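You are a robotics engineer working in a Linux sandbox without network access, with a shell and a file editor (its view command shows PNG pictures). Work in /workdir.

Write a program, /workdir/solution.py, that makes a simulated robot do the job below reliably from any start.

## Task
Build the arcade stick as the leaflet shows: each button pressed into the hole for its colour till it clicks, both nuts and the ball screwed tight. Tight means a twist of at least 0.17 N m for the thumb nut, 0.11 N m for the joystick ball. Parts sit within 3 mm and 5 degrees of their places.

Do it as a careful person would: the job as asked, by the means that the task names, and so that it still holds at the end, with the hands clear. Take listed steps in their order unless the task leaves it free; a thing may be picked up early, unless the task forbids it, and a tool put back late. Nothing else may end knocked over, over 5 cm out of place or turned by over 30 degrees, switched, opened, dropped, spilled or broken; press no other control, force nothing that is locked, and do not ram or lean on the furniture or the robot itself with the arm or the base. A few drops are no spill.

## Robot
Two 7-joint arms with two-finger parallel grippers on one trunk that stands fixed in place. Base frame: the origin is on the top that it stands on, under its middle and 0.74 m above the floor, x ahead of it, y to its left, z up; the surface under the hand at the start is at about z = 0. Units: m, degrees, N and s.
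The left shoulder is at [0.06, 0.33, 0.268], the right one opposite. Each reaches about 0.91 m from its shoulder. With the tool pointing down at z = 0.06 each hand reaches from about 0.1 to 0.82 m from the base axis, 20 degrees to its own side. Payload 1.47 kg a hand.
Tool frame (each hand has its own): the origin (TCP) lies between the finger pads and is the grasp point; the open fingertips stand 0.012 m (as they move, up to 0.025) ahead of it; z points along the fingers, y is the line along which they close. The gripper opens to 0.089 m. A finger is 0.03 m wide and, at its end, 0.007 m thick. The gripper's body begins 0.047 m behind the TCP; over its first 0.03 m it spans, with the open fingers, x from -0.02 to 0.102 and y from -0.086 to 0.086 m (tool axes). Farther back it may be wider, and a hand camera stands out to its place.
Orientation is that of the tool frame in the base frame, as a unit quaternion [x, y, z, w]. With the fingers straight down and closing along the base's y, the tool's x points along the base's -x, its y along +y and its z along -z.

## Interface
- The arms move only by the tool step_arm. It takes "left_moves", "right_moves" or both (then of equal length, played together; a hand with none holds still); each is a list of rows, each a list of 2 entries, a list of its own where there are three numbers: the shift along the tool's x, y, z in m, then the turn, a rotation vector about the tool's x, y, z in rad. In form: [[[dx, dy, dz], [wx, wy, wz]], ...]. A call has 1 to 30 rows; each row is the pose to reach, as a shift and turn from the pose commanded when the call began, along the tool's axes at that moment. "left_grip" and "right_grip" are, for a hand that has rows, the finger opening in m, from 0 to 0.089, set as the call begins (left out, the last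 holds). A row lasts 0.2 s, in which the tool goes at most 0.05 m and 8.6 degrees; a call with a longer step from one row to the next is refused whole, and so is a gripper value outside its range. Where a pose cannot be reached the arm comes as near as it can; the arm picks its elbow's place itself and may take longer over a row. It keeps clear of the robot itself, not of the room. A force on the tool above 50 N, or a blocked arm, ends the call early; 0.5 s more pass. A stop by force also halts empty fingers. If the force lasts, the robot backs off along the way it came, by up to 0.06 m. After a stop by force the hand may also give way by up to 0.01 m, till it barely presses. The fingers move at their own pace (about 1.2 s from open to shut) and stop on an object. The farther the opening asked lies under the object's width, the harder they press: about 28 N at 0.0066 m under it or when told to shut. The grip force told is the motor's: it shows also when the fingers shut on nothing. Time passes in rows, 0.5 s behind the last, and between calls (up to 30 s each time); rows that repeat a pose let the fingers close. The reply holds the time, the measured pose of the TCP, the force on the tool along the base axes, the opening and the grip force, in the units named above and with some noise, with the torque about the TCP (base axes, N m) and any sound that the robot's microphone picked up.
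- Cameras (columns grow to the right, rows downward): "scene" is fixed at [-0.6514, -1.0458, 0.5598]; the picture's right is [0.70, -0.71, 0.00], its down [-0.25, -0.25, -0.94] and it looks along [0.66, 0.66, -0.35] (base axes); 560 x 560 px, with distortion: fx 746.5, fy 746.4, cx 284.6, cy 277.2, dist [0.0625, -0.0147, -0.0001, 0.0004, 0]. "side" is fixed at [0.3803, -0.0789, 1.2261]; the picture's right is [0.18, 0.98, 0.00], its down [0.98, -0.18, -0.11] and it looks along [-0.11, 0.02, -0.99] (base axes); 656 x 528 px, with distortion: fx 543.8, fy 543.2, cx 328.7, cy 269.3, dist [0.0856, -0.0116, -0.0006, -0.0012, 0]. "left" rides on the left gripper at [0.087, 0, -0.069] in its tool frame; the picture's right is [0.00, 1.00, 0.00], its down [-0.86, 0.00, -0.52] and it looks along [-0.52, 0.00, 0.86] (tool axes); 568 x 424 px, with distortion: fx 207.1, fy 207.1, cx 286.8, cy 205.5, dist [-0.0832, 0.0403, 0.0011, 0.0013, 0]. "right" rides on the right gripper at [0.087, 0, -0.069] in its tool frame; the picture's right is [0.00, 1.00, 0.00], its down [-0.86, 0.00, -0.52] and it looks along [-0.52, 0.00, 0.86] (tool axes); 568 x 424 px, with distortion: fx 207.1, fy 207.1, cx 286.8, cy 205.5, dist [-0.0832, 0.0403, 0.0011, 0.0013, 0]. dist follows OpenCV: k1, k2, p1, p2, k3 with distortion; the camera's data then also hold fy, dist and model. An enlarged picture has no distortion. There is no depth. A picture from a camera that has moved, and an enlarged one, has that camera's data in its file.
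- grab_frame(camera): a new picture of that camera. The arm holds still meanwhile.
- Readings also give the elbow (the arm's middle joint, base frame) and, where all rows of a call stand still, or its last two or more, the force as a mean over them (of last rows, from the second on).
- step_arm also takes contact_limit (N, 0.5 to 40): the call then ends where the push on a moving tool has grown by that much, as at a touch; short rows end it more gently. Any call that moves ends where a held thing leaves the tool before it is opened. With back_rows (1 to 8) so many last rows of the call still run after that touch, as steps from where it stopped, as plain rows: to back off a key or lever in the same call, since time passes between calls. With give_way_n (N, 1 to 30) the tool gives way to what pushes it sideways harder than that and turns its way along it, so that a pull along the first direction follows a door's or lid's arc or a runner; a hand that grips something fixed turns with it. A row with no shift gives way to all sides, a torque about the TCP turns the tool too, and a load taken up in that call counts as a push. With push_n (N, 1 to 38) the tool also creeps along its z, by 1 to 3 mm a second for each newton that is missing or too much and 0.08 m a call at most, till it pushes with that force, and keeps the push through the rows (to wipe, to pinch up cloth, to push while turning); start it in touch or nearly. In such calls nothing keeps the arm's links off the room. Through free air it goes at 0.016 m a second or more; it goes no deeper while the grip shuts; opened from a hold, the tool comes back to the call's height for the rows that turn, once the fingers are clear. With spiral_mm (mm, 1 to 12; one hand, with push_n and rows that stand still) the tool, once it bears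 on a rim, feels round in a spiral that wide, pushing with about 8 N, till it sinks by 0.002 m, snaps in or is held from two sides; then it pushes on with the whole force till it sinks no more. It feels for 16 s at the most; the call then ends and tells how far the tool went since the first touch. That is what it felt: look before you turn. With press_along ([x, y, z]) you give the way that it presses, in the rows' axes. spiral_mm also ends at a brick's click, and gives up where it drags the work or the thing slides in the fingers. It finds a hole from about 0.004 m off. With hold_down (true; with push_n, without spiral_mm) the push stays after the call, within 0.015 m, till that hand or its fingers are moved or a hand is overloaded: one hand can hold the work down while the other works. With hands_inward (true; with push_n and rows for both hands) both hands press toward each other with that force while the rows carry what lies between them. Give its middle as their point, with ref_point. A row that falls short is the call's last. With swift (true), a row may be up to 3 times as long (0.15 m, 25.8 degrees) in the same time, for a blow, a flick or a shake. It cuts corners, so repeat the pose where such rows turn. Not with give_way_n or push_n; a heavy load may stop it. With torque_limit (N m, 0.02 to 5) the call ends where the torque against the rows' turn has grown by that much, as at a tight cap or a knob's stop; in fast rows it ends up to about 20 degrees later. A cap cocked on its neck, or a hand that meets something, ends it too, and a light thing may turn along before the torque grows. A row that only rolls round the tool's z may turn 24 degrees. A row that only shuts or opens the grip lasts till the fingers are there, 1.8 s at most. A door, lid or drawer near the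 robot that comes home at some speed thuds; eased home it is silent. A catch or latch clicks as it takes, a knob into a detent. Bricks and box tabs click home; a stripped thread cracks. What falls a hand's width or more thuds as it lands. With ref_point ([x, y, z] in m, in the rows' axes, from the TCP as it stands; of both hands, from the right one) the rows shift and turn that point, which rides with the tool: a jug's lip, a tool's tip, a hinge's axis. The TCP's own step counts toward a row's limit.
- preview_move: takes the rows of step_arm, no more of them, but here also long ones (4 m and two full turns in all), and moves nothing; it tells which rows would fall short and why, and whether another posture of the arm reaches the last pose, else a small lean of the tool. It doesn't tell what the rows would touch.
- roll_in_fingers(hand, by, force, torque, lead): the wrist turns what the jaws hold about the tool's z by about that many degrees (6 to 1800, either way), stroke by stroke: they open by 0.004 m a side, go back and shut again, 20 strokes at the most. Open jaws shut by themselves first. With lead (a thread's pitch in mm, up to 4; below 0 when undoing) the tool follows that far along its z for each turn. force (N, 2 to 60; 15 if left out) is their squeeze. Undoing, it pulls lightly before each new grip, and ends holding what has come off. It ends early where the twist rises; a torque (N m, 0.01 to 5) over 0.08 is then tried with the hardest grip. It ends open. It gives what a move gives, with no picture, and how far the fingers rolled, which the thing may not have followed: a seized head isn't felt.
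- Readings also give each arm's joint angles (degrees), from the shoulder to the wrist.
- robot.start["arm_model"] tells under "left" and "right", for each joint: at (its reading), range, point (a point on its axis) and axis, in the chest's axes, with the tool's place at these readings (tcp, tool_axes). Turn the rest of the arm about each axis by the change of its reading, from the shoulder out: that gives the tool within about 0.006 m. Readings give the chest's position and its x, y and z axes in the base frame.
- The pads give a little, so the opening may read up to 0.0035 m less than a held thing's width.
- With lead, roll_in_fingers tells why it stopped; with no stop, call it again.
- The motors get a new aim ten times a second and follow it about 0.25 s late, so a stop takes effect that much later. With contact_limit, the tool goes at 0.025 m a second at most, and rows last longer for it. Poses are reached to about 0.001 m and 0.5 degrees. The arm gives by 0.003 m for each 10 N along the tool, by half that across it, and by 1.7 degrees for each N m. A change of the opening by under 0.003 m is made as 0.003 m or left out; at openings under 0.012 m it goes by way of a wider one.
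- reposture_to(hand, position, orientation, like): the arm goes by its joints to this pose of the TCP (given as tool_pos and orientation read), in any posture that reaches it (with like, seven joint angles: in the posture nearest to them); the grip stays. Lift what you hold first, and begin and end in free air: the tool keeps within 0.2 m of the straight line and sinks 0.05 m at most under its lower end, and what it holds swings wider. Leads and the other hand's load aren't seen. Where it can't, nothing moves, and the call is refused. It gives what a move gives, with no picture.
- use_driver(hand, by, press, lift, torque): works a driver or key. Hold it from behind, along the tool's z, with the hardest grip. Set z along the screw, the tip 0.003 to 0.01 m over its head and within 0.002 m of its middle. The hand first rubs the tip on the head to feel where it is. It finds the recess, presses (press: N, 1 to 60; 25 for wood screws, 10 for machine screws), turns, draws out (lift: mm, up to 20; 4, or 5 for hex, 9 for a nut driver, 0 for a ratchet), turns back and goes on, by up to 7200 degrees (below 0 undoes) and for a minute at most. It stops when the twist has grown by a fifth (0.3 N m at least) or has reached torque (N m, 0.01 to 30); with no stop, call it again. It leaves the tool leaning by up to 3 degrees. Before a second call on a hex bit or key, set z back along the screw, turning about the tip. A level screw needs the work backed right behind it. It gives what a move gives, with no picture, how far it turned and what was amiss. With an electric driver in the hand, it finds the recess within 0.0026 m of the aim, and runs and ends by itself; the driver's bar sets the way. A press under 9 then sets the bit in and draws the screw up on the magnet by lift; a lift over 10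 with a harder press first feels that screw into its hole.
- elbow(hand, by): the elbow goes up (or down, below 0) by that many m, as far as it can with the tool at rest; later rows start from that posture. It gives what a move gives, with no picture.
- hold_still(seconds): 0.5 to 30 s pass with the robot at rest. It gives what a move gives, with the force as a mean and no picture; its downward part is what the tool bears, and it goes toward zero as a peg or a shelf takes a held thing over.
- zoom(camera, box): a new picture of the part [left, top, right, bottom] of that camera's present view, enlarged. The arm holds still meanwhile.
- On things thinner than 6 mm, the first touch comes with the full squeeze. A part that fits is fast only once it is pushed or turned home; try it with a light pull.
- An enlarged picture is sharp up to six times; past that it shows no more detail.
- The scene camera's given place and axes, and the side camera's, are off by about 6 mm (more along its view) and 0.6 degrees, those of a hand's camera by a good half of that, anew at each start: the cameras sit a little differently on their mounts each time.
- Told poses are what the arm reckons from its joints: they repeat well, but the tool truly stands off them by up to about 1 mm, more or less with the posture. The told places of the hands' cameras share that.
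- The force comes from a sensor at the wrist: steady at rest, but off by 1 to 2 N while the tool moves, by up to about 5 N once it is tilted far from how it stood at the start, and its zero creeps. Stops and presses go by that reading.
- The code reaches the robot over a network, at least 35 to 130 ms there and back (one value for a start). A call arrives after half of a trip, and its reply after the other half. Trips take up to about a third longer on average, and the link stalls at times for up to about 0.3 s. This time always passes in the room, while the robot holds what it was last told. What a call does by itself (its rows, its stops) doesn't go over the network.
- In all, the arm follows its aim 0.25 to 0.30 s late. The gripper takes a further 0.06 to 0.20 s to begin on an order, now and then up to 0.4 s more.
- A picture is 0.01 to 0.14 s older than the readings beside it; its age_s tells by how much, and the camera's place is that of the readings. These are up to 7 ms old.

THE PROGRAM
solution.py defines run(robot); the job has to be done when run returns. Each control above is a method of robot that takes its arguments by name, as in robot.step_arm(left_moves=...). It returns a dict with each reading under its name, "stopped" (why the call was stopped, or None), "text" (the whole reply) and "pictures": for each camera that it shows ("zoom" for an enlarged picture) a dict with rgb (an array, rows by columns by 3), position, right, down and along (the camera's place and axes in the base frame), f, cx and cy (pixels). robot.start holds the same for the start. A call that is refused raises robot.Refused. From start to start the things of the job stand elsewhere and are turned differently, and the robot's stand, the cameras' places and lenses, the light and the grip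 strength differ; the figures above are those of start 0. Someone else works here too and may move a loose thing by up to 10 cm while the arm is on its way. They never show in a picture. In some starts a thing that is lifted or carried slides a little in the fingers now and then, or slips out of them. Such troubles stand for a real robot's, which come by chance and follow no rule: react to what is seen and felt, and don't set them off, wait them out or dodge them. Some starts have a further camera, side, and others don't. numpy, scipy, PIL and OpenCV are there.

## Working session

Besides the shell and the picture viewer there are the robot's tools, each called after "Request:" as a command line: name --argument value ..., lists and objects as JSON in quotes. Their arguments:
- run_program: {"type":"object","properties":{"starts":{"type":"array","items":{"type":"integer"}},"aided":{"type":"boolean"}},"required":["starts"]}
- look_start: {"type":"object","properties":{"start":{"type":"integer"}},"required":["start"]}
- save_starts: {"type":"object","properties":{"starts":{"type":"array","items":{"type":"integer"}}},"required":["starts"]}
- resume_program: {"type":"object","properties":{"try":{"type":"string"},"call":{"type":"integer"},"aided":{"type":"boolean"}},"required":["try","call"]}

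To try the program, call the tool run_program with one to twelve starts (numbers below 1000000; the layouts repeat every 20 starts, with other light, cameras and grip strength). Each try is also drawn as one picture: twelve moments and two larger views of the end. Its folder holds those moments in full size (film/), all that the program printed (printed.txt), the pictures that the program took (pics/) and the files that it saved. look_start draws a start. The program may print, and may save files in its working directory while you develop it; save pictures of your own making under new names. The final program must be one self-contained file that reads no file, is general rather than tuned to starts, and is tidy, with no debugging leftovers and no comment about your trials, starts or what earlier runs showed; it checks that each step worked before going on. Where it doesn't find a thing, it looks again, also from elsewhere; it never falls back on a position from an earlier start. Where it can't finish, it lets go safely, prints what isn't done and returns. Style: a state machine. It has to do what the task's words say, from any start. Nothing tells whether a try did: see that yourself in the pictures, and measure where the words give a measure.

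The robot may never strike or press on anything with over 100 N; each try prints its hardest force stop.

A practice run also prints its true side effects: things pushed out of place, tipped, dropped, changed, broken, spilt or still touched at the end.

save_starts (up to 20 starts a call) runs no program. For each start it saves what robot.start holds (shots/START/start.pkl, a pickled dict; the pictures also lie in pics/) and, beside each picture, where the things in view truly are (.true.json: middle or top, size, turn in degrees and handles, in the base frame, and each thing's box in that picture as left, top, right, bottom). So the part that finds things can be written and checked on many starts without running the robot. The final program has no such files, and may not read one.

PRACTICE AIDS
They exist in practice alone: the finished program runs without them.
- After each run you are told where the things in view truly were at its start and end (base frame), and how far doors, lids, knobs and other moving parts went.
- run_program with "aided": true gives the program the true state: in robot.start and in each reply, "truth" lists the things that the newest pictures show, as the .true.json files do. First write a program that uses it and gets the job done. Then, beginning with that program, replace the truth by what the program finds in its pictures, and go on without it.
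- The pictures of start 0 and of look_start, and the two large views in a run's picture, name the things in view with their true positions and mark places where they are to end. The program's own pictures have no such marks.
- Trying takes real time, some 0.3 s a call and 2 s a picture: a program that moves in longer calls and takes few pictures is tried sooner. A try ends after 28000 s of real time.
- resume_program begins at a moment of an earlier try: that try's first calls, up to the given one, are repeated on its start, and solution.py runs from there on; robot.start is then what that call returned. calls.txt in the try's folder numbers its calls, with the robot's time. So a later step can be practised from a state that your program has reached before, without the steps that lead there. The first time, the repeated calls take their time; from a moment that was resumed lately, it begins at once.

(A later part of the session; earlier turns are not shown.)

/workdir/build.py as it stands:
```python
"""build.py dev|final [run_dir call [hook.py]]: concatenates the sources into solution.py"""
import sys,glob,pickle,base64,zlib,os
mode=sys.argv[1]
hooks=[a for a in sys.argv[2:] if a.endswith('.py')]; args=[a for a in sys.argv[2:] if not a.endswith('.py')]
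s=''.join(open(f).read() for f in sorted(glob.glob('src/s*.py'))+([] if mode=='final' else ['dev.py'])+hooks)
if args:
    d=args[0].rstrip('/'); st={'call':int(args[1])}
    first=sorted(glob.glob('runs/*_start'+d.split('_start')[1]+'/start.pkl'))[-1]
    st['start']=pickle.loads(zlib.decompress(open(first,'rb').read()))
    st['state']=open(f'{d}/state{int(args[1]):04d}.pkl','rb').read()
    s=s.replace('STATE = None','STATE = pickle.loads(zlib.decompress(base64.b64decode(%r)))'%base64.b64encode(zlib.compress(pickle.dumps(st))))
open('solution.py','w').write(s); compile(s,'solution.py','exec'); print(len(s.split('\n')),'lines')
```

```bash
cd /workdir && python3 build.py final && wc solution.py && ls src && cat lg.sh
```

```text
2549 lines
  2548  14989 123454 solution.py
s1_geom.py
s2_models.py
s3_arm.py
s4_see.py
s5_scene.py
s6_plan.py
s7_pilot.py
s8_job.py
#!/bin/bash
# lg.sh run from to : log between call numbers, without picture lines
awk -v a=$2 -v b=$3 '/^#[0-9]+/{n=substr($1,2)+0} n>=a && n<=b' runs/$1/log.txt | grep -v -E "^#[0-9]+ prev [lr]$" | awk '/^#[0-9]+ (grab|zoom) [lr]$/{printf "%s%s ", $1, substr($2,1,1); next} {print}' | cut -c1-${4:-200}
```

```bash
cd /workdir && grep -n "^== \|TROUBLE\|DROP\|drop" runs/072_start196/log.txt | head -90 | cut -c1-170
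```

```text
1:== PREPARE after #0 
7:== CALIBRATE after #5 
31:== SURVEY after #26 
111:== MAKE_ROOM after #84 
112:== CHOOSE after #84 
113:== APPROACH after #84 board left cost 1.2 seats True stance 0/0 from [473.  468.    6.4] yaw 110.5 tilt 6.4 to [299.6 110.2  11. ] yaw -89.7 tilt 0.0
118:== LOCATE after #88 
127:== PICK after #93 
133:== CARRY after #97 
136:>> DROP board 10 of 46 [455.8 393.5  51.4] yaw 72.9 tilt 5.3
139:!! TROUBLE carry the left hand was stopped short: dropped
140:== RECOVER after #101 foot [-275.   157.5   39.8]
143:== SEARCH after #103 
153:== CHOOSE after #109 
154:== APPROACH after #109 board left cost 0.7 seats True stance 0/0 from [454.  392.   12.2] yaw 71.7 tilt 0.4 to [299.6 110.2  11. ] yaw -89.7 tilt 0.0
159:== LOCATE after #113 
169:== PICK after #119 
175:== CARRY after #123 
179:== ALIGN after #126 
186:== INSERT after #130 
188:== CHECK after #131 foot [ 0.4  0.1 -0.7]
221:== CHOOSE after #135 
222:== APPROACH after #135 joystick left cost 1.3 seats True stance 0/0 from [467.3 171.4  -2. ] yaw 152.6 tilt 0.0 to [290.5 235.2   8.4] yaw 89.7 tilt 0.0
229:== LOCATE after #141 
244:== PICK after #147 
255:== CARRY after #151 
258:>> DROP joystick 11 of 14 [313.8 218.7  60.5] yaw 98.9 tilt 0.0
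261:!! TROUBLE carry the left hand was stopped short: dropped
262:== RECOVER after #155 foot [ -9.5 -11.7  30.1]
265:== SEARCH after #157 
319:== CHOOSE after #173 
320:== APPROACH after #173 joystick left cost 0.1 seats True stance 0/0 from [301.8 214.3  19.8] yaw 169.2 tilt 1.5 to [290.5 235.2   8.4] yaw 89.7 tilt 0.0
325:== LOCATE after #177 
339:== PICK after #182 
350:== CARRY after #186 
353:== ALIGN after #188 
365:== LOWER after #192 
374:== CHECK after #200 foot [-0.7 -0.9  0.8]
407:== CHOOSE after #204 
408:== APPROACH after #204 panel left cost 4.5 seats True stance -60/0 from [221.3 476.2  28.8] yaw -83.5 tilt 0.0 to [297.5 150.4  50.1] yaw -90.3 tilt 0.0
427:== LOCATE after #220 
435:== PICK after #224 
441:== CARRY after #228 
445:== ALIGN after #231 
458:== LOWER after #241 
467:== CHECK after #249 foot [ 0.1 -0.   0.5]
472:== CHOOSE after #252 
473:== APPROACH after #252 thumb nut left cost 3.3 seats True stance 0/0 from [ 398.2 -206.8   -1.2] yaw -165.0 tilt 0.0 to [360.4 271.4  50.3] yaw -105.2 tilt 0.0
480:== LOCATE after #258 
496:== PICK after #264 
503:== CARRY after #268 
506:>> DROP thumb nut 30 of 32 [382.1 -87.9  33.7] yaw -156.6 tilt 0.0
508:!! TROUBLE carry step_arm was refused: row 1 steps farther than a row can; nothing moved
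509:== RECOVER after #271 foot [341.1 115.  -16.6]
512:== SEARCH after #273 
521:== CHOOSE after #280 
522:== APPROACH after #280 thumb nut left cost 1.0 seats True stance 0/0 from [ 379.6 -111.1   -0.5] yaw 120.0 tilt 0.0 to [360.4 271.4  50.3] yaw -105.2 tilt 0.0
528:== LOCATE after #285 
542:== PICK after #289 
549:== CARRY after #293 
552:>> DROP thumb nut 17 of 27 [426.1 147.3  12.2] yaw -151.5 tilt 0.0
555:!! TROUBLE carry the left hand was stopped short: dropped
556:== RECOVER after #297 foot [ 87.7  91.3 -38.1]
559:== SEARCH after #299 
567:== CHOOSE after #305 
568:== APPROACH after #305 thumb nut left cost 1.1 seats True stance 0/0 from [425.1 150.1  -1. ] yaw 165.0 tilt 0.0 to [360.4 271.4  50.3] yaw -105.2 tilt 0.0
573:== LOCATE after #309 
587:== PICK after #313 
594:== CARRY after #317 
597:>> DROP thumb nut 12 of 18 [402.3 234.4  55.3] yaw -133.1 tilt 0.0
600:!! TROUBLE carry the left hand was stopped short: dropped
601:== RECOVER after #321 foot [21.4 40.6 10.9]
604:== SEARCH after #323 
611:== CHOOSE after #328 
612:== APPROACH after #328 thumb nut left cost 1.7 seats True stance 0/0 from [399.  237.7  -0.9] yaw 180.0 tilt 0.0 to [360.4 271.4  50.3] yaw -105.2 tilt 0.0
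617:== LOCATE after #332 
632:== PICK after #337 
639:== CARRY after #341 
642:>> DROP thumb nut 1 of 12 [399.1 237.7  55.5] yaw 179.9 tilt 0.1
645:!! TROUBLE carry the left hand was stopped short: dropped
646:== RECOVER after #345 foot [20.6 41.9  4.6]
649:== SEARCH after #347 
657:== CHOOSE after #353 
658:== APPROACH after #353 thumb nut right cost 4.0 seats False stance 0/0 from [ 585.6 -195.4   -0.7] yaw 180.0 tilt 0.0 to [210. -80.   0.] yaw -150.2 tilt 0.0
664:== LOCATE after #358 
679:== PICK after #363 
686:== CARRY after #367 
690:== SET_DOWN after #370 
694:== SEARCH after #373 
704:== CHOOSE after #381 
```

```bash
cd /workdir && cat src/s8_job.py
```

```text
# ---------------------------------------------------------------- the job

class State(Enum):
    PREPARE = auto()
    CALIBRATE = auto()
    SURVEY = auto()
    MAKE_ROOM = auto()
    CHOOSE = auto()
    SEARCH = auto()
    FIND_BORE = auto()
    APPROACH = auto()
    LOCATE = auto()
    PICK = auto()
    CARRY = auto()
    SET_DOWN = auto()
    ALIGN = auto()
    INSERT = auto()
    LOWER = auto()
    PRESS = auto()
    THREAD = auto()
    TIGHTEN = auto()
    COME_BACK = auto()
    CHECK = auto()
    RECOVER = auto()
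    STOP = auto()
    DONE = auto()


# Heights of a part's foot over its seat in mm: for each look on its way in, and once it has entered.
WAY_IN = {BOARD: ([16], 1.8), JOYSTICK: ([14], 2.5), PANEL: ([48, 19], 2.5), THUMB_NUT: ([15], 6.5),
          SHAFT_SLEEVE: ([47], 2.5), DUST_WASHER: ([42, 28], 6.5), BALL: ([13], 4.8),
          **{kind: ([26], 16) for kind in (START, *BUTTONS.values())}}
# Parts with little play: how high over the seat they meet an edge, and the shifts that are tried there (mm, degrees).
RINGS = [(*radius * about_z(angle)[:2, 0], 0) for radius, step in ((0, 360), (0.8, 60), (1.5, 30), (2.2, 20))
         for angle in range(0, 360, step)]
CLOSE_FITS = {PANEL: (14, [(0, 0, 0), (0, 0.8, 0), (0, -0.8, 0), (0.8, 0, 0), (-0.8, 0, 0), (0, 0, 0.3), (0, 0, -0.3)]),
              JOYSTICK: (9, RINGS), DUST_WASHER: (24, RINGS)}
STUD_BERTH = 0.152  # from an arm's base; nearer to it the hand has little room to turn
PATIENCE = 20


class Job:
    """The state machine. Each state is a method that returns the next state; any Trouble leads to RECOVER."""

    def __init__(self, robot):
        self.arms = [Arm(robot, name) for name in ("left", "right")]
        self.scene = Scene([arm.base for arm in self.arms])
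        self.planner = Planner(self.arms, self.scene)
        self.pilot = Pilot(self.planner)
        self.scout = Scout(self.pilot)
        self.state, self.interrupted = State.PREPARE, None
        self.troubles = 0
        self.steps = []
        self.part = self.move = None
        self.grip = None  # the tool's pose in the frame of the held part
        self.goal = None  # where that part is to go; in the case's frame if it is a seat
        self.tries = self.detours = 0  # in this grip: at the seat, and to another place
        self.last_seen = None  # where the part of this step was last
        self.panel_rest = None  # where the panel lay
        self.has_fallen = False  # the part of this step
        self.ball_turn = np.eye(3)  # how the ball is taken to lie when its bore doesn't show

    def run(self):
        while self.state is not State.DONE:
            try:
                self.state = getattr(self, self.state.name.lower())()
            except (Trouble, ValueError, cv2.error) as trouble:
                print(f"{self.state.name}: {trouble}")
                if self.state not in (State.RECOVER, State.COME_BACK):
                    self.interrupted = self.state
                self.state = State.RECOVER

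    @property
    def arm(self):
        return self.move.arm

    @property
    def kind(self):
        return self.part.kind

    @property
    def step(self):
        return self.steps[len(self.scene.seated)]

    @property
    def held(self):
        """The pose of the part in the hand."""
        return self.arm.tool @ self.grip.inverse()

    @property
    def holds(self):
        """Whether the fingers are shut on the part, and not on something else."""
        return self.arm.holds and abs(self.arm.width - self.move.grasp.width) < 4 * MM

    @property
    def target(self):
        return self.scene.case @ self.goal if self.move.seats else self.goal

    @property
    def height(self):
        """Of the held part over its target."""
        return self.held.p[2] - self.target.p[2]

    # ------------------------------------------------------------ getting to know the table

    def prepare(self):
        for arm in self.arms:
            azimuth, radius, _ = arm.bearing(arm.aim)
            arm.move(Pose(arm.polar(azimuth, min(radius, 0.38), LOOKOUT_Z).p, arm.aim.R))
        for arm, side in zip(self.arms, (1, -1)):
            for azimuth in (-65, -35, -80, -10):
                if self.pilot.visit(arm, arm.polar(side * azimuth, 0.36, LOOKOUT_Z, 0, 22)):
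                    self.scene.case = find_case(arm.look())
                    if self.scene.case is not None:
                        return State.CALIBRATE
        raise Trouble("the case is not in sight")

    def calibrate(self):
        """Each camera's offset and colour cast, from views all round the case."""
        for arm in self.arms:
            azimuth, radius, _ = arm.bearing(self.scene.case)
            radius = np.clip(radius, 0.27, 0.56)
            while gap(arm.polar(azimuth, radius, 0).p, self.planner.other(arm).base) < 0.28:
                radius -= 0.02
            views = []
            for turn, z in ((0, 0.24), (120, 0.24), (60, 0.15), (-60, 0.15), (-120, 0.24), (90, 0.2), (-90, 0.2)):
                lookout = arm.polar(azimuth, radius, z, turn)
                if len(views) < 5 + self.troubles and self.pilot.visit(arm, lookout, at_once=bool(views)):
                    views.append(arm.look())
            arm.mount, self.scene.case = measure_mount(views, self.scene.case)
            arm.gains = table_gains(views, self.scene.case)
        self.scene.erase(self.scene.case, [CASE])
        return State.SURVEY

    def survey(self):
        for arm in self.arms[::-1]:
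            for lookout in self.scout.lookouts(arm):
                if self.pilot.visit(arm, lookout):
                    self.scout.look(arm)
        if self.scout.hues is None and not self.scout.search(lambda: self.scout.hues, self.scene.case.p):
            print("The leaflet's colour plan can't be read.")
            return State.STOP
        self.steps = leaflet_steps(self.scout.hues)
        return State.MAKE_ROOM

    def make_room(self):
        """Slides the case out by its far wall if a stud stands too near an arm's base for the hand to turn there."""
        scene = self.scene
        studs = [scene.case @ step.pose for step in self.steps if step.kind is THUMB_NUT]
        radius, arm = min(((gap(stud.p, arm.base), arm) for stud in studs for arm in self.arms), key=lambda entry: entry[0])
        if radius > STUD_BERTH - 8 * MM:
            return State.CHOOSE
        wall = min((pinch(tool_at([0, 77 * MM, 32 * MM], yaw), 6 * MM) for yaw in (0, 180)),
                   key=lambda grasp: abs(arm.bearing(scene.case @ grasp.tool)[2]))
        self.pilot.travel(arm, scene.case @ wall.tool, 90 * MM, opening=wall.opening)
        self.measure_case([arm.look()])
        arm.move((scene.case @ wall.tool).raised(30 * MM))
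        if arm.feel(scene.case @ wall.tool, 6):
            arm.grip(0)
            moved = scene.case @ flat(0, min(STUD_BERTH - radius, 30 * MM), 0) @ wall.tool
            arm.glide([arm.aim.raised(5 * MM), moved.raised(5 * MM), moved], contact_limit=35)
            scene.case = flat(*(arm.tool @ wall.tool.inverse()).p[:2], scene.case.p[2], scene.case.yaw)
            arm.grip(wall.opening)
        arm.move(arm.aim.raised(90 * MM), speed=0.1)
        self.measure_case([arm.look()])
        return State.CHOOSE

    def search(self):
        """Looks for the part of this step: round where it was last, and then everywhere."""
        kind, scene, scout = self.step.kind, self.scene, self.scout
        scout.lost, scout.dismissed = kind, []
        if self.last_seen is not None:
            scout.search_round(Part(kind, scene.case @ self.step.pose), self.last_seen)
        if scene.lacks(kind):
            scout.search(lambda: not scene.lacks(kind), scene.case.p if self.last_seen is None else self.last_seen)
        if not self.candidates():
            print(f"No {kind.name} is to be found.")
            return State.STOP
        return State.FIND_BORE if kind is BALL else State.CHOOSE

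    def find_bore(self):
        ball = self.candidates()[0]
        if not self.scout.find_bore(ball):
            ball.pose = Pose(ball.pose(BALL_CENTRE) - self.ball_turn @ BALL_CENTRE, self.ball_turn)
        return State.CHOOSE

    # ------------------------------------------------------------ fetching a part

    def choose(self):
        if len(self.scene.seated) == len(self.steps):
            return State.STOP
        parts, seat = self.candidates(), self.scene.case @ self.step.pose
        if not parts:
            return State.SEARCH
        if self.step.kind in LAID_IN and self.sits(parts[0].pose, self.step.kind, seat):
            self.scene.loose.remove(parts[0])
            return self.next_step()
        parts = [part for part in parts if self.scene.over_case(part.pose.p)] or parts
        hides_its_seat = self.step.kind is PANEL and self.scene.over_case(parts[0].pose.p)
        plans = [(self.planner.plan(part, self.panel_rest if hides_its_seat else seat, not hides_its_seat), part) for part in parts]
        plans = [(move, part) for move, part in plans if move is not None]
        if not plans:
            self.scene.loose = [part for part in self.scene.loose if part not in parts]
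            self.last_seen, self.planner.failed = parts[0].pose.p, []
            raise Trouble(f"no grip brings the {self.step.kind.name} to its seat")
        self.move, self.part = min(plans, key=lambda plan: plan[0].cost)
        self.part.pose, self.last_seen = self.move.start, self.move.start.p
        self.goal = self.scene.case.inverse() @ self.move.goal if self.move.seats else self.move.goal
        return State.APPROACH

    def approach(self):
        arm, grasp = self.arm, self.move.grasp
        if self.kind is PANEL and self.move.seats:
            self.panel_rest = self.part.pose
            self.sight_studs()
        height = (60 if self.kind is PANEL else 90) * MM
        self.pilot.travel(arm, self.part.pose @ grasp.tool, height, grasp.stance, opening=grasp.opening)
        return State.LOCATE

    def locate(self):
        """Looks round, and measures the part from two heights."""
        kind, part = self.kind, self.part
        enough = FALLEN_SUPPORT if kind is JOYSTICK and part.pose.tilt > 20 else 0.5
        if self.scene.covered and self.scene.over_case(part.pose.p):
            self.measure_case([self.arm.look()])
        self.scout.look(self.arm)
        blockers = self.scene.assembly()
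        views = [self.close_up(part.pose, 20 * MM)]
        guesses = either_way(part.pose) if kind in (BOARD, PANEL) else round_about(part.pose)
        fit = best_fit(kind.model, guesses, views, lying_freedom(kind, part.pose), 6 * MM, blockers)
        if kind is THUMB_NUT:
            fit = better_end(fit, views, blockers)
        if fit.support > enough and difference(fit.pose, part.pose)[1] > 90:
            part.pose = fit.pose
            return State.CHOOSE
        if fit.support > enough:
            self.arm.move((fit.pose @ self.move.grasp.tool).raised((25 if kind is PANEL else 35) * MM), contact_limit=8)
            views.append(self.close_up(fit.pose, 12 * MM))
            fit = fit_model(kind.model, fit.pose, views, lying_freedom(kind, part.pose), 2.5 * MM, blockers)
        self.scene.loose = [other for other in self.scene.loose if other is not part]
        if fit.support <= enough:
            raise Trouble(f"the {kind.name} is not where it was")
        part.pose = fit.pose
        return State.PICK

    def pick(self):
        arm, grasp = self.arm, self.move.grasp
        tool, load = self.part.pose @ grasp.tool, arm.reading("ft_force")[2]
        if not arm.feel(tool, 6) and difference(arm.tool, tool)[0] > 2 * MM:
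            raise Trouble(f"the fingers met something on their way to the {self.kind.name}")
        grip = self.reach_past_washer() if self.kind is DUST_WASHER and grasp.can_seat else grasp.tool
        arm.grip(grasp.shut)
        if not arm.holds or abs(arm.width - grasp.width) > 6 * MM:
            raise Trouble(f"the fingers did not close on the {self.kind.name} as meant")
        self.tries, self.detours, grasp.width = 0, 0, arm.width
        if self.kind is BALL:
            self.ball_turn = self.target.R
        if on_thread(self.part, self.target) and self.is_fast():
            self.grip = grip
            return State.TIGHTEN
        if not arm.feel(arm.aim.raised((7 if self.kind in SMALL_KINDS else 12) * MM), 12) or arm.reading("ft_force")[2] < load - 7:
            raise Trouble(f"the {self.kind.name} does not come up freely")
        self.grip = grip
        self.measure_grip([self.close_up(self.held, 12 * MM)])
        return State.CARRY

    def carry(self):
        height = WAY_IN[self.kind][0][0] if self.move.seats else 14
        self.pilot.travel(self.arm, self.target @ self.grip, height * MM, self.move.grasp.stance, (self.part, self.grip))
        return State.ALIGN if self.move.seats else State.SET_DOWN

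    def set_down(self):
        self.arm.feel((self.target @ self.grip).raised(-8 * MM), 4)
        self.expect_hold()
        self.last_seen = self.held(self.kind.middle)
        self.let_go()
        self.planner.relayed += 1
        return State.SEARCH if self.planner.relayed < PATIENCE else State.STOP

    # ------------------------------------------------------------ putting it in

    def align(self):
        """Measures the seat and the part in the hand, and centres the one over the other."""
        for height in WAY_IN[self.kind][0]:
            self.arm.move((self.target @ self.grip).raised(height * MM), contact_limit=10)
            self.expect_hold()
            if self.kind is PANEL:
                self.measure_grip(self.stud_views(self.held))
            else:
                views = [self.arm.look(), self.arm.zoom(np.vstack([self.held(self.kind.skin), self.target.p]), 20 * MM)]
                self.measure_grip(views[1:])
                self.measure_case(views)
            if gap(self.held.p, self.target.p) > 6 * MM:
                return State.CARRY
            self.arm.move((self.target @ self.grip).raised((height - 2) * MM), speed=0.03)
        return State.LOWER if self.kind in CLOSE_FITS else State.INSERT

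    def lower(self):
        """A push on an edge would tip the part in the fingers or drag the case, so the way in is sought by light touches."""
        arm, firm = self.arm, self.arm.width
        edge, shifts = CLOSE_FITS[self.kind]
        for x, y, yaw in shifts:
            if self.sinks(self.target @ flat(x * MM, y * MM, 0, yaw) @ self.grip, edge):
                arm.feel(arm.aim.raised(-edge * MM), 4)
                return State.CHECK
            if not self.holds or arm.width < firm - 2 * MM:
                break
        return State.CHECK if self.kind is PANEL else State.INSERT

    def insert(self):
        arm, entered = self.arm, WAY_IN[self.kind][1] * MM
        self.tries += 1
        arm.clicks = 0
        arm.feel((self.target @ self.grip).raised(-4 * MM), 5)
        self.expect_hold()
        may_slide_off = self.kind is BALL and self.has_fallen
        if self.height > entered and not may_slide_off:
            arm.push([arm.aim] * 3, 8, spiral_mm=2.5)
            self.expect_hold()
        if self.height > entered or gap(self.held.p, self.target.p) > 8 * MM:
            raise Trouble(f"the {self.kind.name} does not go into its seat")
        return State.CHECK if self.kind in LAID_IN else State.THREAD if self.kind in TIGHT else State.PRESS

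    def press(self):
        for force in (14, 22, 30, 38, 38):
            if not self.arm.clicks:
                self.arm.push([self.arm.aim] * 8, force, give_way_n=3)
        if not self.arm.clicks and not self.is_fast():
            raise Trouble(f"the {self.kind.name} does not click")
        return State.CHECK

    def thread(self):
        """Turns the part under a light push, stroke by stroke, till its thread has caught."""
        arm, turned = self.arm, 0
        while turned < 640:
            if not arm.holds:
                self.turn_back(look=True)
                arm.grip(0)
                self.expect_hold()
            axis, stroke = Pose([self.grip.inverse().p[0], 0, 0]), self.stroke()
            arm.push([arm.aim @ axis @ flat(0, 0, 0, turn) @ axis.inverse() for turn in range(8, stroke + 1, 8)], 4)
            turned += stroke
            if self.is_fast():
                return State.TIGHTEN
            arm.feel(arm.aim.raised(-12 * MM), 3)
            arm.grip(self.move.grasp.width + 10 * MM)
        arm.grip(0)
        raise Trouble(f"the thread of the {self.kind.name} does not catch")

    def tighten(self):
        strokes = []
        while sum(strokes) < 4000:
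            self.turn_back(look=len(strokes) % 3 == 0)
            strokes.append(self.stroke())
            if self.arm.roll(strokes[-1], TIGHT[self.kind]):
                return State.CHECK
        raise Trouble(f"the {self.kind.name} does not get tight")

    def come_back(self):
        """Leaves a part on its thread and returns to it in a fresh posture."""
        arm, grasp = self.arm, self.move.grasp
        part = flat(*self.target.p[:2], np.clip(self.held.p[2] - self.target.p[2], 0, 5 * MM) + self.target.p[2], self.target.yaw)
        arm.grip(grasp.width + 10 * MM)
        self.pilot.travel(arm, part @ grasp.tool, 35 * MM, grasp.stance, opening=grasp.opening)
        self.centre_on(part)
        return self.interrupted

    def check(self):
        """Lets go and sees whether the part sits in its seat; where it doesn't show well, from other sides too."""
        arm, kind = self.arm, self.kind
        self.let_go()
        self.last_seen = self.target.p
        for lookout in [None] + self.scout.lookouts_over(self.target.p, arm):
            if lookout is None or self.pilot.visit(arm, lookout):
                if kind in (BOARD, JOYSTICK) or lookout is not None and kind is not PANEL:
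                    self.measure_case([arm.look()])
                view = self.close_up(self.target, 20 * MM)
                fit = fit_model(kind.model, self.target, [view], lying_freedom(kind, self.target), 4 * MM, self.scene.assembly())
                if fit.support > 0.3 and self.sits(fit.pose, kind, self.target):
                    return self.next_step()
        raise Trouble(f"the {kind.name} does not sit in its seat")

    # ------------------------------------------------------------ when something goes wrong, and the end

    def recover(self):
        self.troubles += 1
        if self.troubles > PATIENCE:
            return State.STOP
        if self.interrupted in (State.PREPARE, State.CALIBRATE):
            return State.PREPARE
        if not self.steps:
            return State.SURVEY
        if self.interrupted in (State.MAKE_ROOM, State.CHOOSE, State.SEARCH, State.FIND_BORE):
            return State.CHOOSE
        arm = self.arm
        if self.grip is None:
            if self.interrupted in (State.APPROACH, State.LOCATE, State.PICK):
                self.planner.failed.append((arm, self.part.pose @ self.move.grasp.tool))
        elif self.interrupted is State.TIGHTEN or self.interrupted is State.THREAD and not arm.holds:
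            return State.COME_BACK
        elif self.holds and self.back_off():
            return self.retreat()
        else:
            self.last_seen, self.grip, self.has_fallen = self.held(self.kind.middle), None, True
        if arm.width < self.move.grasp.opening - 5 * MM:
            arm.grip(max(arm.width + 4 * MM, release_opening(self.kind, self.move.grasp)))
        arm.glide([arm.aim.raised(np.clip(0.14 - arm.aim.p[2], 0.005, 0.06))], speed=0.1)
        return State.SEARCH if self.scene.lacks(self.kind) else State.CHOOSE

    def back_off(self):
        """Lifts the held part clear of its seat; tells whether it came up freely."""
        over_seat = self.move.seats and gap(self.held.p, self.target.p) < 20 * MM
        rise = WAY_IN[self.kind][0][0] * MM - self.height if over_seat else 0.0
        self.arm.feel(self.arm.aim.raised(max(rise, 6 * MM)), 8)
        return self.holds and not self.arm.reply["stopped"]

    def retreat(self):
        """With the part still in the hand: tries its seat again, or puts it down for a new grip."""
        arm = self.arm
        at_seat = self.interrupted in (State.INSERT, State.PRESS, State.THREAD)
        if at_seat and self.tries < 3:
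            return State.ALIGN
        self.detours += 1
        if self.detours > 2:
            self.goal = self.held.raised(-self.held.p[2])
            return State.SET_DOWN
        if at_seat and self.kind is BALL:
            self.ball_turn = tipped(0, 180)  # so it gets turned over, and its bore comes into sight
        self.planner.failed.append((arm, self.target @ self.grip))
        rest = self.panel_rest if self.kind is PANEL else self.planner.rest_near(self.part, arm, self.move.grasp)
        self.move, self.goal = replace(self.move, seats=False), rest
        return State.CARRY

    def stop(self):
        for arm in self.arms:
            try:
                if arm.holds:
                    arm.feel(arm.aim.raised(-arm.aim.p[2]), 4)
                    arm.grip(arm.width + 10 * MM)
                self.pilot.park(arm)
            except Trouble as trouble:
                print(f"STOP: {trouble}")
        missing = [step.kind.name for step in self.steps[len(self.scene.seated):]] if self.steps else ["every part"]
        print("Not done: " + ", ".join(missing) if missing else "The arcade stick is built.")
        return State.DONE

    # ------------------------------------------------------------ what several states do

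    def candidates(self):
        return [part for part in self.scene.loose if part.kind is self.step.kind]

    @staticmethod
    def sits(pose, kind, seat):
        """Whether a part at that pose is in its seat."""
        distance, angle = min((difference(pose, same) for same in kind.same_poses(seat)), key=lambda apart: apart[1])
        return distance < 3.5 * MM and (pose.tilt if kind in SMALL_KINDS else angle) < 4

    def next_step(self):
        self.scene.seated.append(self.step)
        self.troubles, self.has_fallen, self.last_seen = 0, False, None
        self.planner.failed, self.planner.relayed, self.scout.lost = [], 0, None
        return State.CHOOSE

    def close_up(self, pose, margin):
        return self.arm.look() if self.kind is PANEL else self.arm.zoom(pose(self.kind.skin), margin)

    def expect_hold(self):
        if not self.holds:
            raise Trouble(f"the {self.kind.name} has left the fingers")

    def reach_past_washer(self):
        """The fingertips reach past the thin washer on its peg, or else bear on what it lies on. Gives the grip."""
        arm, pose = self.arm, self.part.pose
        on_peg = abs(pose.p[2] - PEG_Z * MM) < 5 * MM
        has_room = arm.feel(arm.aim.raised(-(3 if on_peg else 7) * MM), 5)
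        grip = self.move.grasp.tool
        return grip.raised(arm.aim.p[2] - pose(grip.p)[2]) if has_room else grip.raised(1 * MM)

    def measure_grip(self, views):
        """Where the part sits in the fingers; but for the plates it counts as tilted only if that fits clearly better."""
        self.expect_hold()
        kind, tool, blockers = self.kind, self.arm.tool, self.scene.assembly()
        if kind in (BOARD, PANEL):
            fit = fit_model(kind.model, self.held, views, freedom((4, 4, 4), (3, 3, 3)), 5 * MM, blockers)
        else:
            straight = tool @ Pose(self.grip.p, self.move.grasp.tool.R).inverse()
            slides = np.outer((0, 6, 12) if kind is JOYSTICK else 0, tool.R[:, 2]) * MM
            fit, tilted = (best_fit(kind.model, map(guess.shifted, slides), views, freedom((4, 0.7, 3), (0, tilt, 0)), 5 * MM, blockers)
                           for guess, tilt in ((straight, 0), (self.held, 8)))
            if kind is not BALL and difference(tilted.pose, straight)[1] > 3 and tilted.count > 1.15 * fit.count:
                fit = tilted
        if fit.support >= 0.4:
            self.grip = fit.pose.inverse() @ tool
        elif self.move.seats:
            raise Trouble(f"the {kind.name} doesn't sit in the fingers as it should")

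    def measure_case(self, views):
        """By its rim and floor while it is open, later by the panel; if that fits badly, farther and farther round its place."""
        scene = self.scene
        model, level = (panel_model, PANEL_Z * MM) if scene.covered else (case_model, 0.0)
        blockers = [body for body in scene.assembly()[1:] if body[1] is not PANEL.hull]
        blockers += [(self.held, self.kind.hull)] if self.grip is not None else []
        guess, sigma = flat(*scene.case.p[:2], level, scene.case.yaw), freedom((3, 3, 2), (0, 0, 1))
        fit = fit_model(model, guess, views, sigma, 4 * MM, blockers)
        for enough, step, count in ((0.68, 6 * MM, 2), (0.52, 20 * MM, 5)):
            if fit.support < enough:
                guesses = [guess @ flat(*shift) for shift in itertools.product(np.arange(-count, count + 1) * step, repeat=2)]
                rough = best_fit(model, guesses, views[:1], freedom((10, 10, 1), (0, 0, 5)), 0.6 * step, blockers)
                fit = max(fit, fit_model(model, rough.pose, views, sigma, 2.5 * MM, blockers), key=lambda fit: fit.count)
        if fit.support < 0.35:
            raise Trouble("the case is not where it was")
        scene.case = fit.pose.raised(-level)

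    def sight_studs(self):
        """The panel will hide its seat: so that is measured first, from where the hand will hold the panel over it."""
        arm, grasp, scene = self.arm, self.move.grasp, self.scene
        self.pilot.travel(arm, self.target @ grasp.tool, 60 * MM, grasp.stance, opening=grasp.opening)
        self.measure_case([arm.look()])
        arm.move((self.target @ grasp.tool).raised(WAY_IN[PANEL][0][-1] * MM), contact_limit=8)
        fit = fit_model(case_model, scene.case, self.stud_views(self.target), freedom((3, 3, 3), (1, 1, 1)), 2.5 * MM, scene.assembly()[1:])
        if fit.support > 0.5:
            self.goal = scene.case.inverse() @ fit.pose @ self.step.pose

    def sinks(self, seated, edge):
        """Lowers the tool toward seated a millimetre at a time; tells whether it passes that height without a touch."""
        arm, start = self.arm, seated.raised((edge + 3) * MM)
        arm.move(arm.aim.raised(start.p[2] - arm.aim.p[2]), start, speed=0.02)
        width, load = arm.width, arm.reading("ft_force")[2]
        return all(arm.play([seated.raised(height * MM)] * 3) and abs(arm.width - width) < 0.4 * MM
                   and arm.reading("ft_force")[2] < load + 1.5 for height in range(edge + 1, edge - 5, -1))

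    def stud_views(self, panel):
        return [self.arm.look()] + [self.arm.zoom(panel(HOLES[at].skin()), 35 * MM) for at in STUDS_AT]

    def is_fast(self):
        """Whether the held part stays in its seat under a light pull."""
        came_off = any(self.arm.feel(self.arm.aim.raised(5 * MM), 4) for _ in range(2))
        self.expect_hold()
        return not came_off

    def turn_back(self, look):
        """Opens the fingers and takes them back for a new stroke."""
        arm = self.arm
        if arm.holds:
            arm.grip(self.move.grasp.width + 10 * MM)
        arm.spin(arm.room_to_spin(wrap(self.target.yaw - tool_yaw(arm.aim) - 135) + 135))
        if abs(arm.reading("joint angles")[2]) > 35 and self.move.grasp.stance == USUAL:
            arm.raise_elbow()
        if look:
            self.centre_on(flat(*self.held.p, tool_yaw(arm.aim)))

    def stroke(self):
        """How far the hand can screw on from where it stands."""
        degrees = round(-self.arm.room_to_spin(-THREAD_STROKE))
        if degrees < 24:
            raise Trouble(f"the hand has no room to turn the {self.kind.name}")
        return degrees

    def centre_on(self, guess):
        """Sets the open fingers round the part that stands on its thread."""
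        fit = best_fit(self.kind.model, round_about(guess), [self.close_up(guess, 12 * MM)], freedom((2, 2, 2), (0, 0, 0)), 4 * MM)
        if fit.support < 0.5:
            self.grip, self.last_seen = None, self.target.p
            raise Trouble(f"the {self.kind.name} is not on its thread")
        self.grip = self.move.grasp.tool
        self.arm.feel(fit.pose @ self.grip, 6)

    def let_go(self):
        self.arm.grip(max(self.arm.width, release_opening(self.kind, self.move.grasp)))
        self.grip = None
        self.arm.glide([self.arm.aim.raised((45 if self.kind in SMALL_KINDS else 80) * MM)], speed=0.1)


def run(robot):
    Job(robot).run()
```

```bash
cd /workdir && grep -n "^== [AC][PH]\|TROUBLE\|DROP" runs/072_start196/log.txt | sed -n '34,75p' | cut -c1-190; echo; grep -n "^== [AC][PH]\|TROUBLE\|DROP" runs/072_start199/log.txt | grep -A40 "DROP dust" | head -60 | cut -c1-190
```

```text
657:== CHOOSE after #353 
658:== APPROACH after #353 thumb nut right cost 4.0 seats False stance 0/0 from [ 585.6 -195.4   -0.7] yaw 180.0 tilt 0.0 to [210. -80.   0.] yaw -150.2 tilt 0.0
704:== CHOOSE after #381 
705:== APPROACH after #381 thumb nut left cost 1.0 seats True stance 0/0 from [209.5 -79.6  -0.6] yaw 120.0 tilt 0.0 to [360.4 271.4  50.3] yaw -105.2 tilt 0.0
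852:== CHECK after #471 foot [-1.3 -1.5 -1.1]
857:== CHOOSE after #474 
858:== APPROACH after #474 thumb nut left cost 114.3 seats False stance 0/0 from [390.2 206.1  12.6] yaw 0.0 tilt 180.0 to [404.8 606.7  12.3] yaw 64.2 tilt 90.0
881:!! TROUBLE pick the fingers met something on their way to the thumb nut
892:== CHOOSE after #492 
893:== APPROACH after #492 thumb nut left cost 76.0 seats False stance 0/0 from [390.9 206.   14.7] yaw -165.0 tilt 180.0 to [404.8 606.7  12.3] yaw -52.3 tilt 90.0
918:!! TROUBLE pick the fingers met something on their way to the thumb nut
929:== CHOOSE after #512 
930:== APPROACH after #512 thumb nut left cost 114.5 seats False stance 0/0 from [390.5 206.4  12.4] yaw 0.0 tilt 180.0 to [404.8 606.7  12.3] yaw 64.2 tilt 90.0
951:!! TROUBLE pick the fingers met something on their way to the thumb nut
961:== CHOOSE after #527 
962:== APPROACH after #527 thumb nut left cost 126.2 seats False stance 0/0 from [390.5 206.1  12.3] yaw 0.0 tilt 180.0 to [404.8 606.7  12.3] yaw 64.2 tilt 90.0
978:!! TROUBLE locate the left hand was stopped short: stopped in row 3 (left hand): the force on the tool changed by as much as was asked; the commanded pose now lies on the row's line, as 
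981:== CHOOSE after #534 
982:== APPROACH after #534 thumb nut left cost 136.2 seats False stance 0/0 from [390.5 206.1  12.3] yaw 0.0 tilt 180.0 to [404.8 606.7  12.3] yaw 64.2 tilt 90.0
1004:!! TROUBLE pick the fingers met something on their way to the thumb nut
1015:== CHOOSE after #551 
1016:== APPROACH after #551 thumb nut right cost 145.0 seats False stance 0/0 from [390.5 206.1  12.7] yaw 0.0 tilt 180.0 to [217.3 -84.4  12.3] yaw -94.4 tilt 90.0
1038:!! TROUBLE pick the fingers met something on their way to the thumb nut
1050:== CHOOSE after #569 
1051:== APPROACH after #569 thumb nut left cost 147.1 seats False stance 0/0 from [390.4 206.1  12.5] yaw 0.0 tilt 180.0 to [404.8 606.7  12.3] yaw 64.2 tilt 90.0
1071:!! TROUBLE pick the fingers met something on their way to the thumb nut
1081:== CHOOSE after #583 
1082:== APPROACH after #583 thumb nut right cost 158.5 seats False stance 0/0 from [390.4 206.1  12.6] yaw 0.0 tilt 180.0 to [217.3 -84.4  12.3] yaw -94.4 tilt 90.0
1103:!! TROUBLE pick the fingers met something on their way to the thumb nut
1115:== CHOOSE after #600 
1116:== APPROACH after #600 thumb nut left cost 162.3 seats False stance 0/0 from [390.3 206.3  12.8] yaw 0.0 tilt 180.0 to [404.8 606.7  12.3] yaw 64.2 tilt 90.0
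1136:!! TROUBLE pick the fingers met something on their way to the thumb nut
1148:== CHOOSE after #616 
1149:== APPROACH after #616 thumb nut left cost 83.7 seats False stance 0/0 from [391.  206.   14.8] yaw -165.0 tilt 180.0 to [404.8 606.7  12.3] yaw -52.3 tilt 90.0
1172:!! TROUBLE pick the fingers met something on their way to the thumb nut
1182:== CHOOSE after #633 
1183:== APPROACH after #633 thumb nut right cost 150.1 seats False stance 0/0 from [391.1 206.1  14.8] yaw 0.0 tilt 180.0 to [217.3 -84.4  12.3] yaw -94.4 tilt 90.0
1205:!! TROUBLE pick the fingers met something on their way to the thumb nut
1217:== CHOOSE after #651 
1218:== APPROACH after #651 thumb nut left cost 173.4 seats False stance 0/0 from [390.2 206.1  12.8] yaw 0.0 tilt 180.0 to [404.8 606.7  12.3] yaw 64.2 tilt 90.0
1239:!! TROUBLE pick the fingers met something on their way to the thumb nut
1250:== CHOOSE after #667 
```

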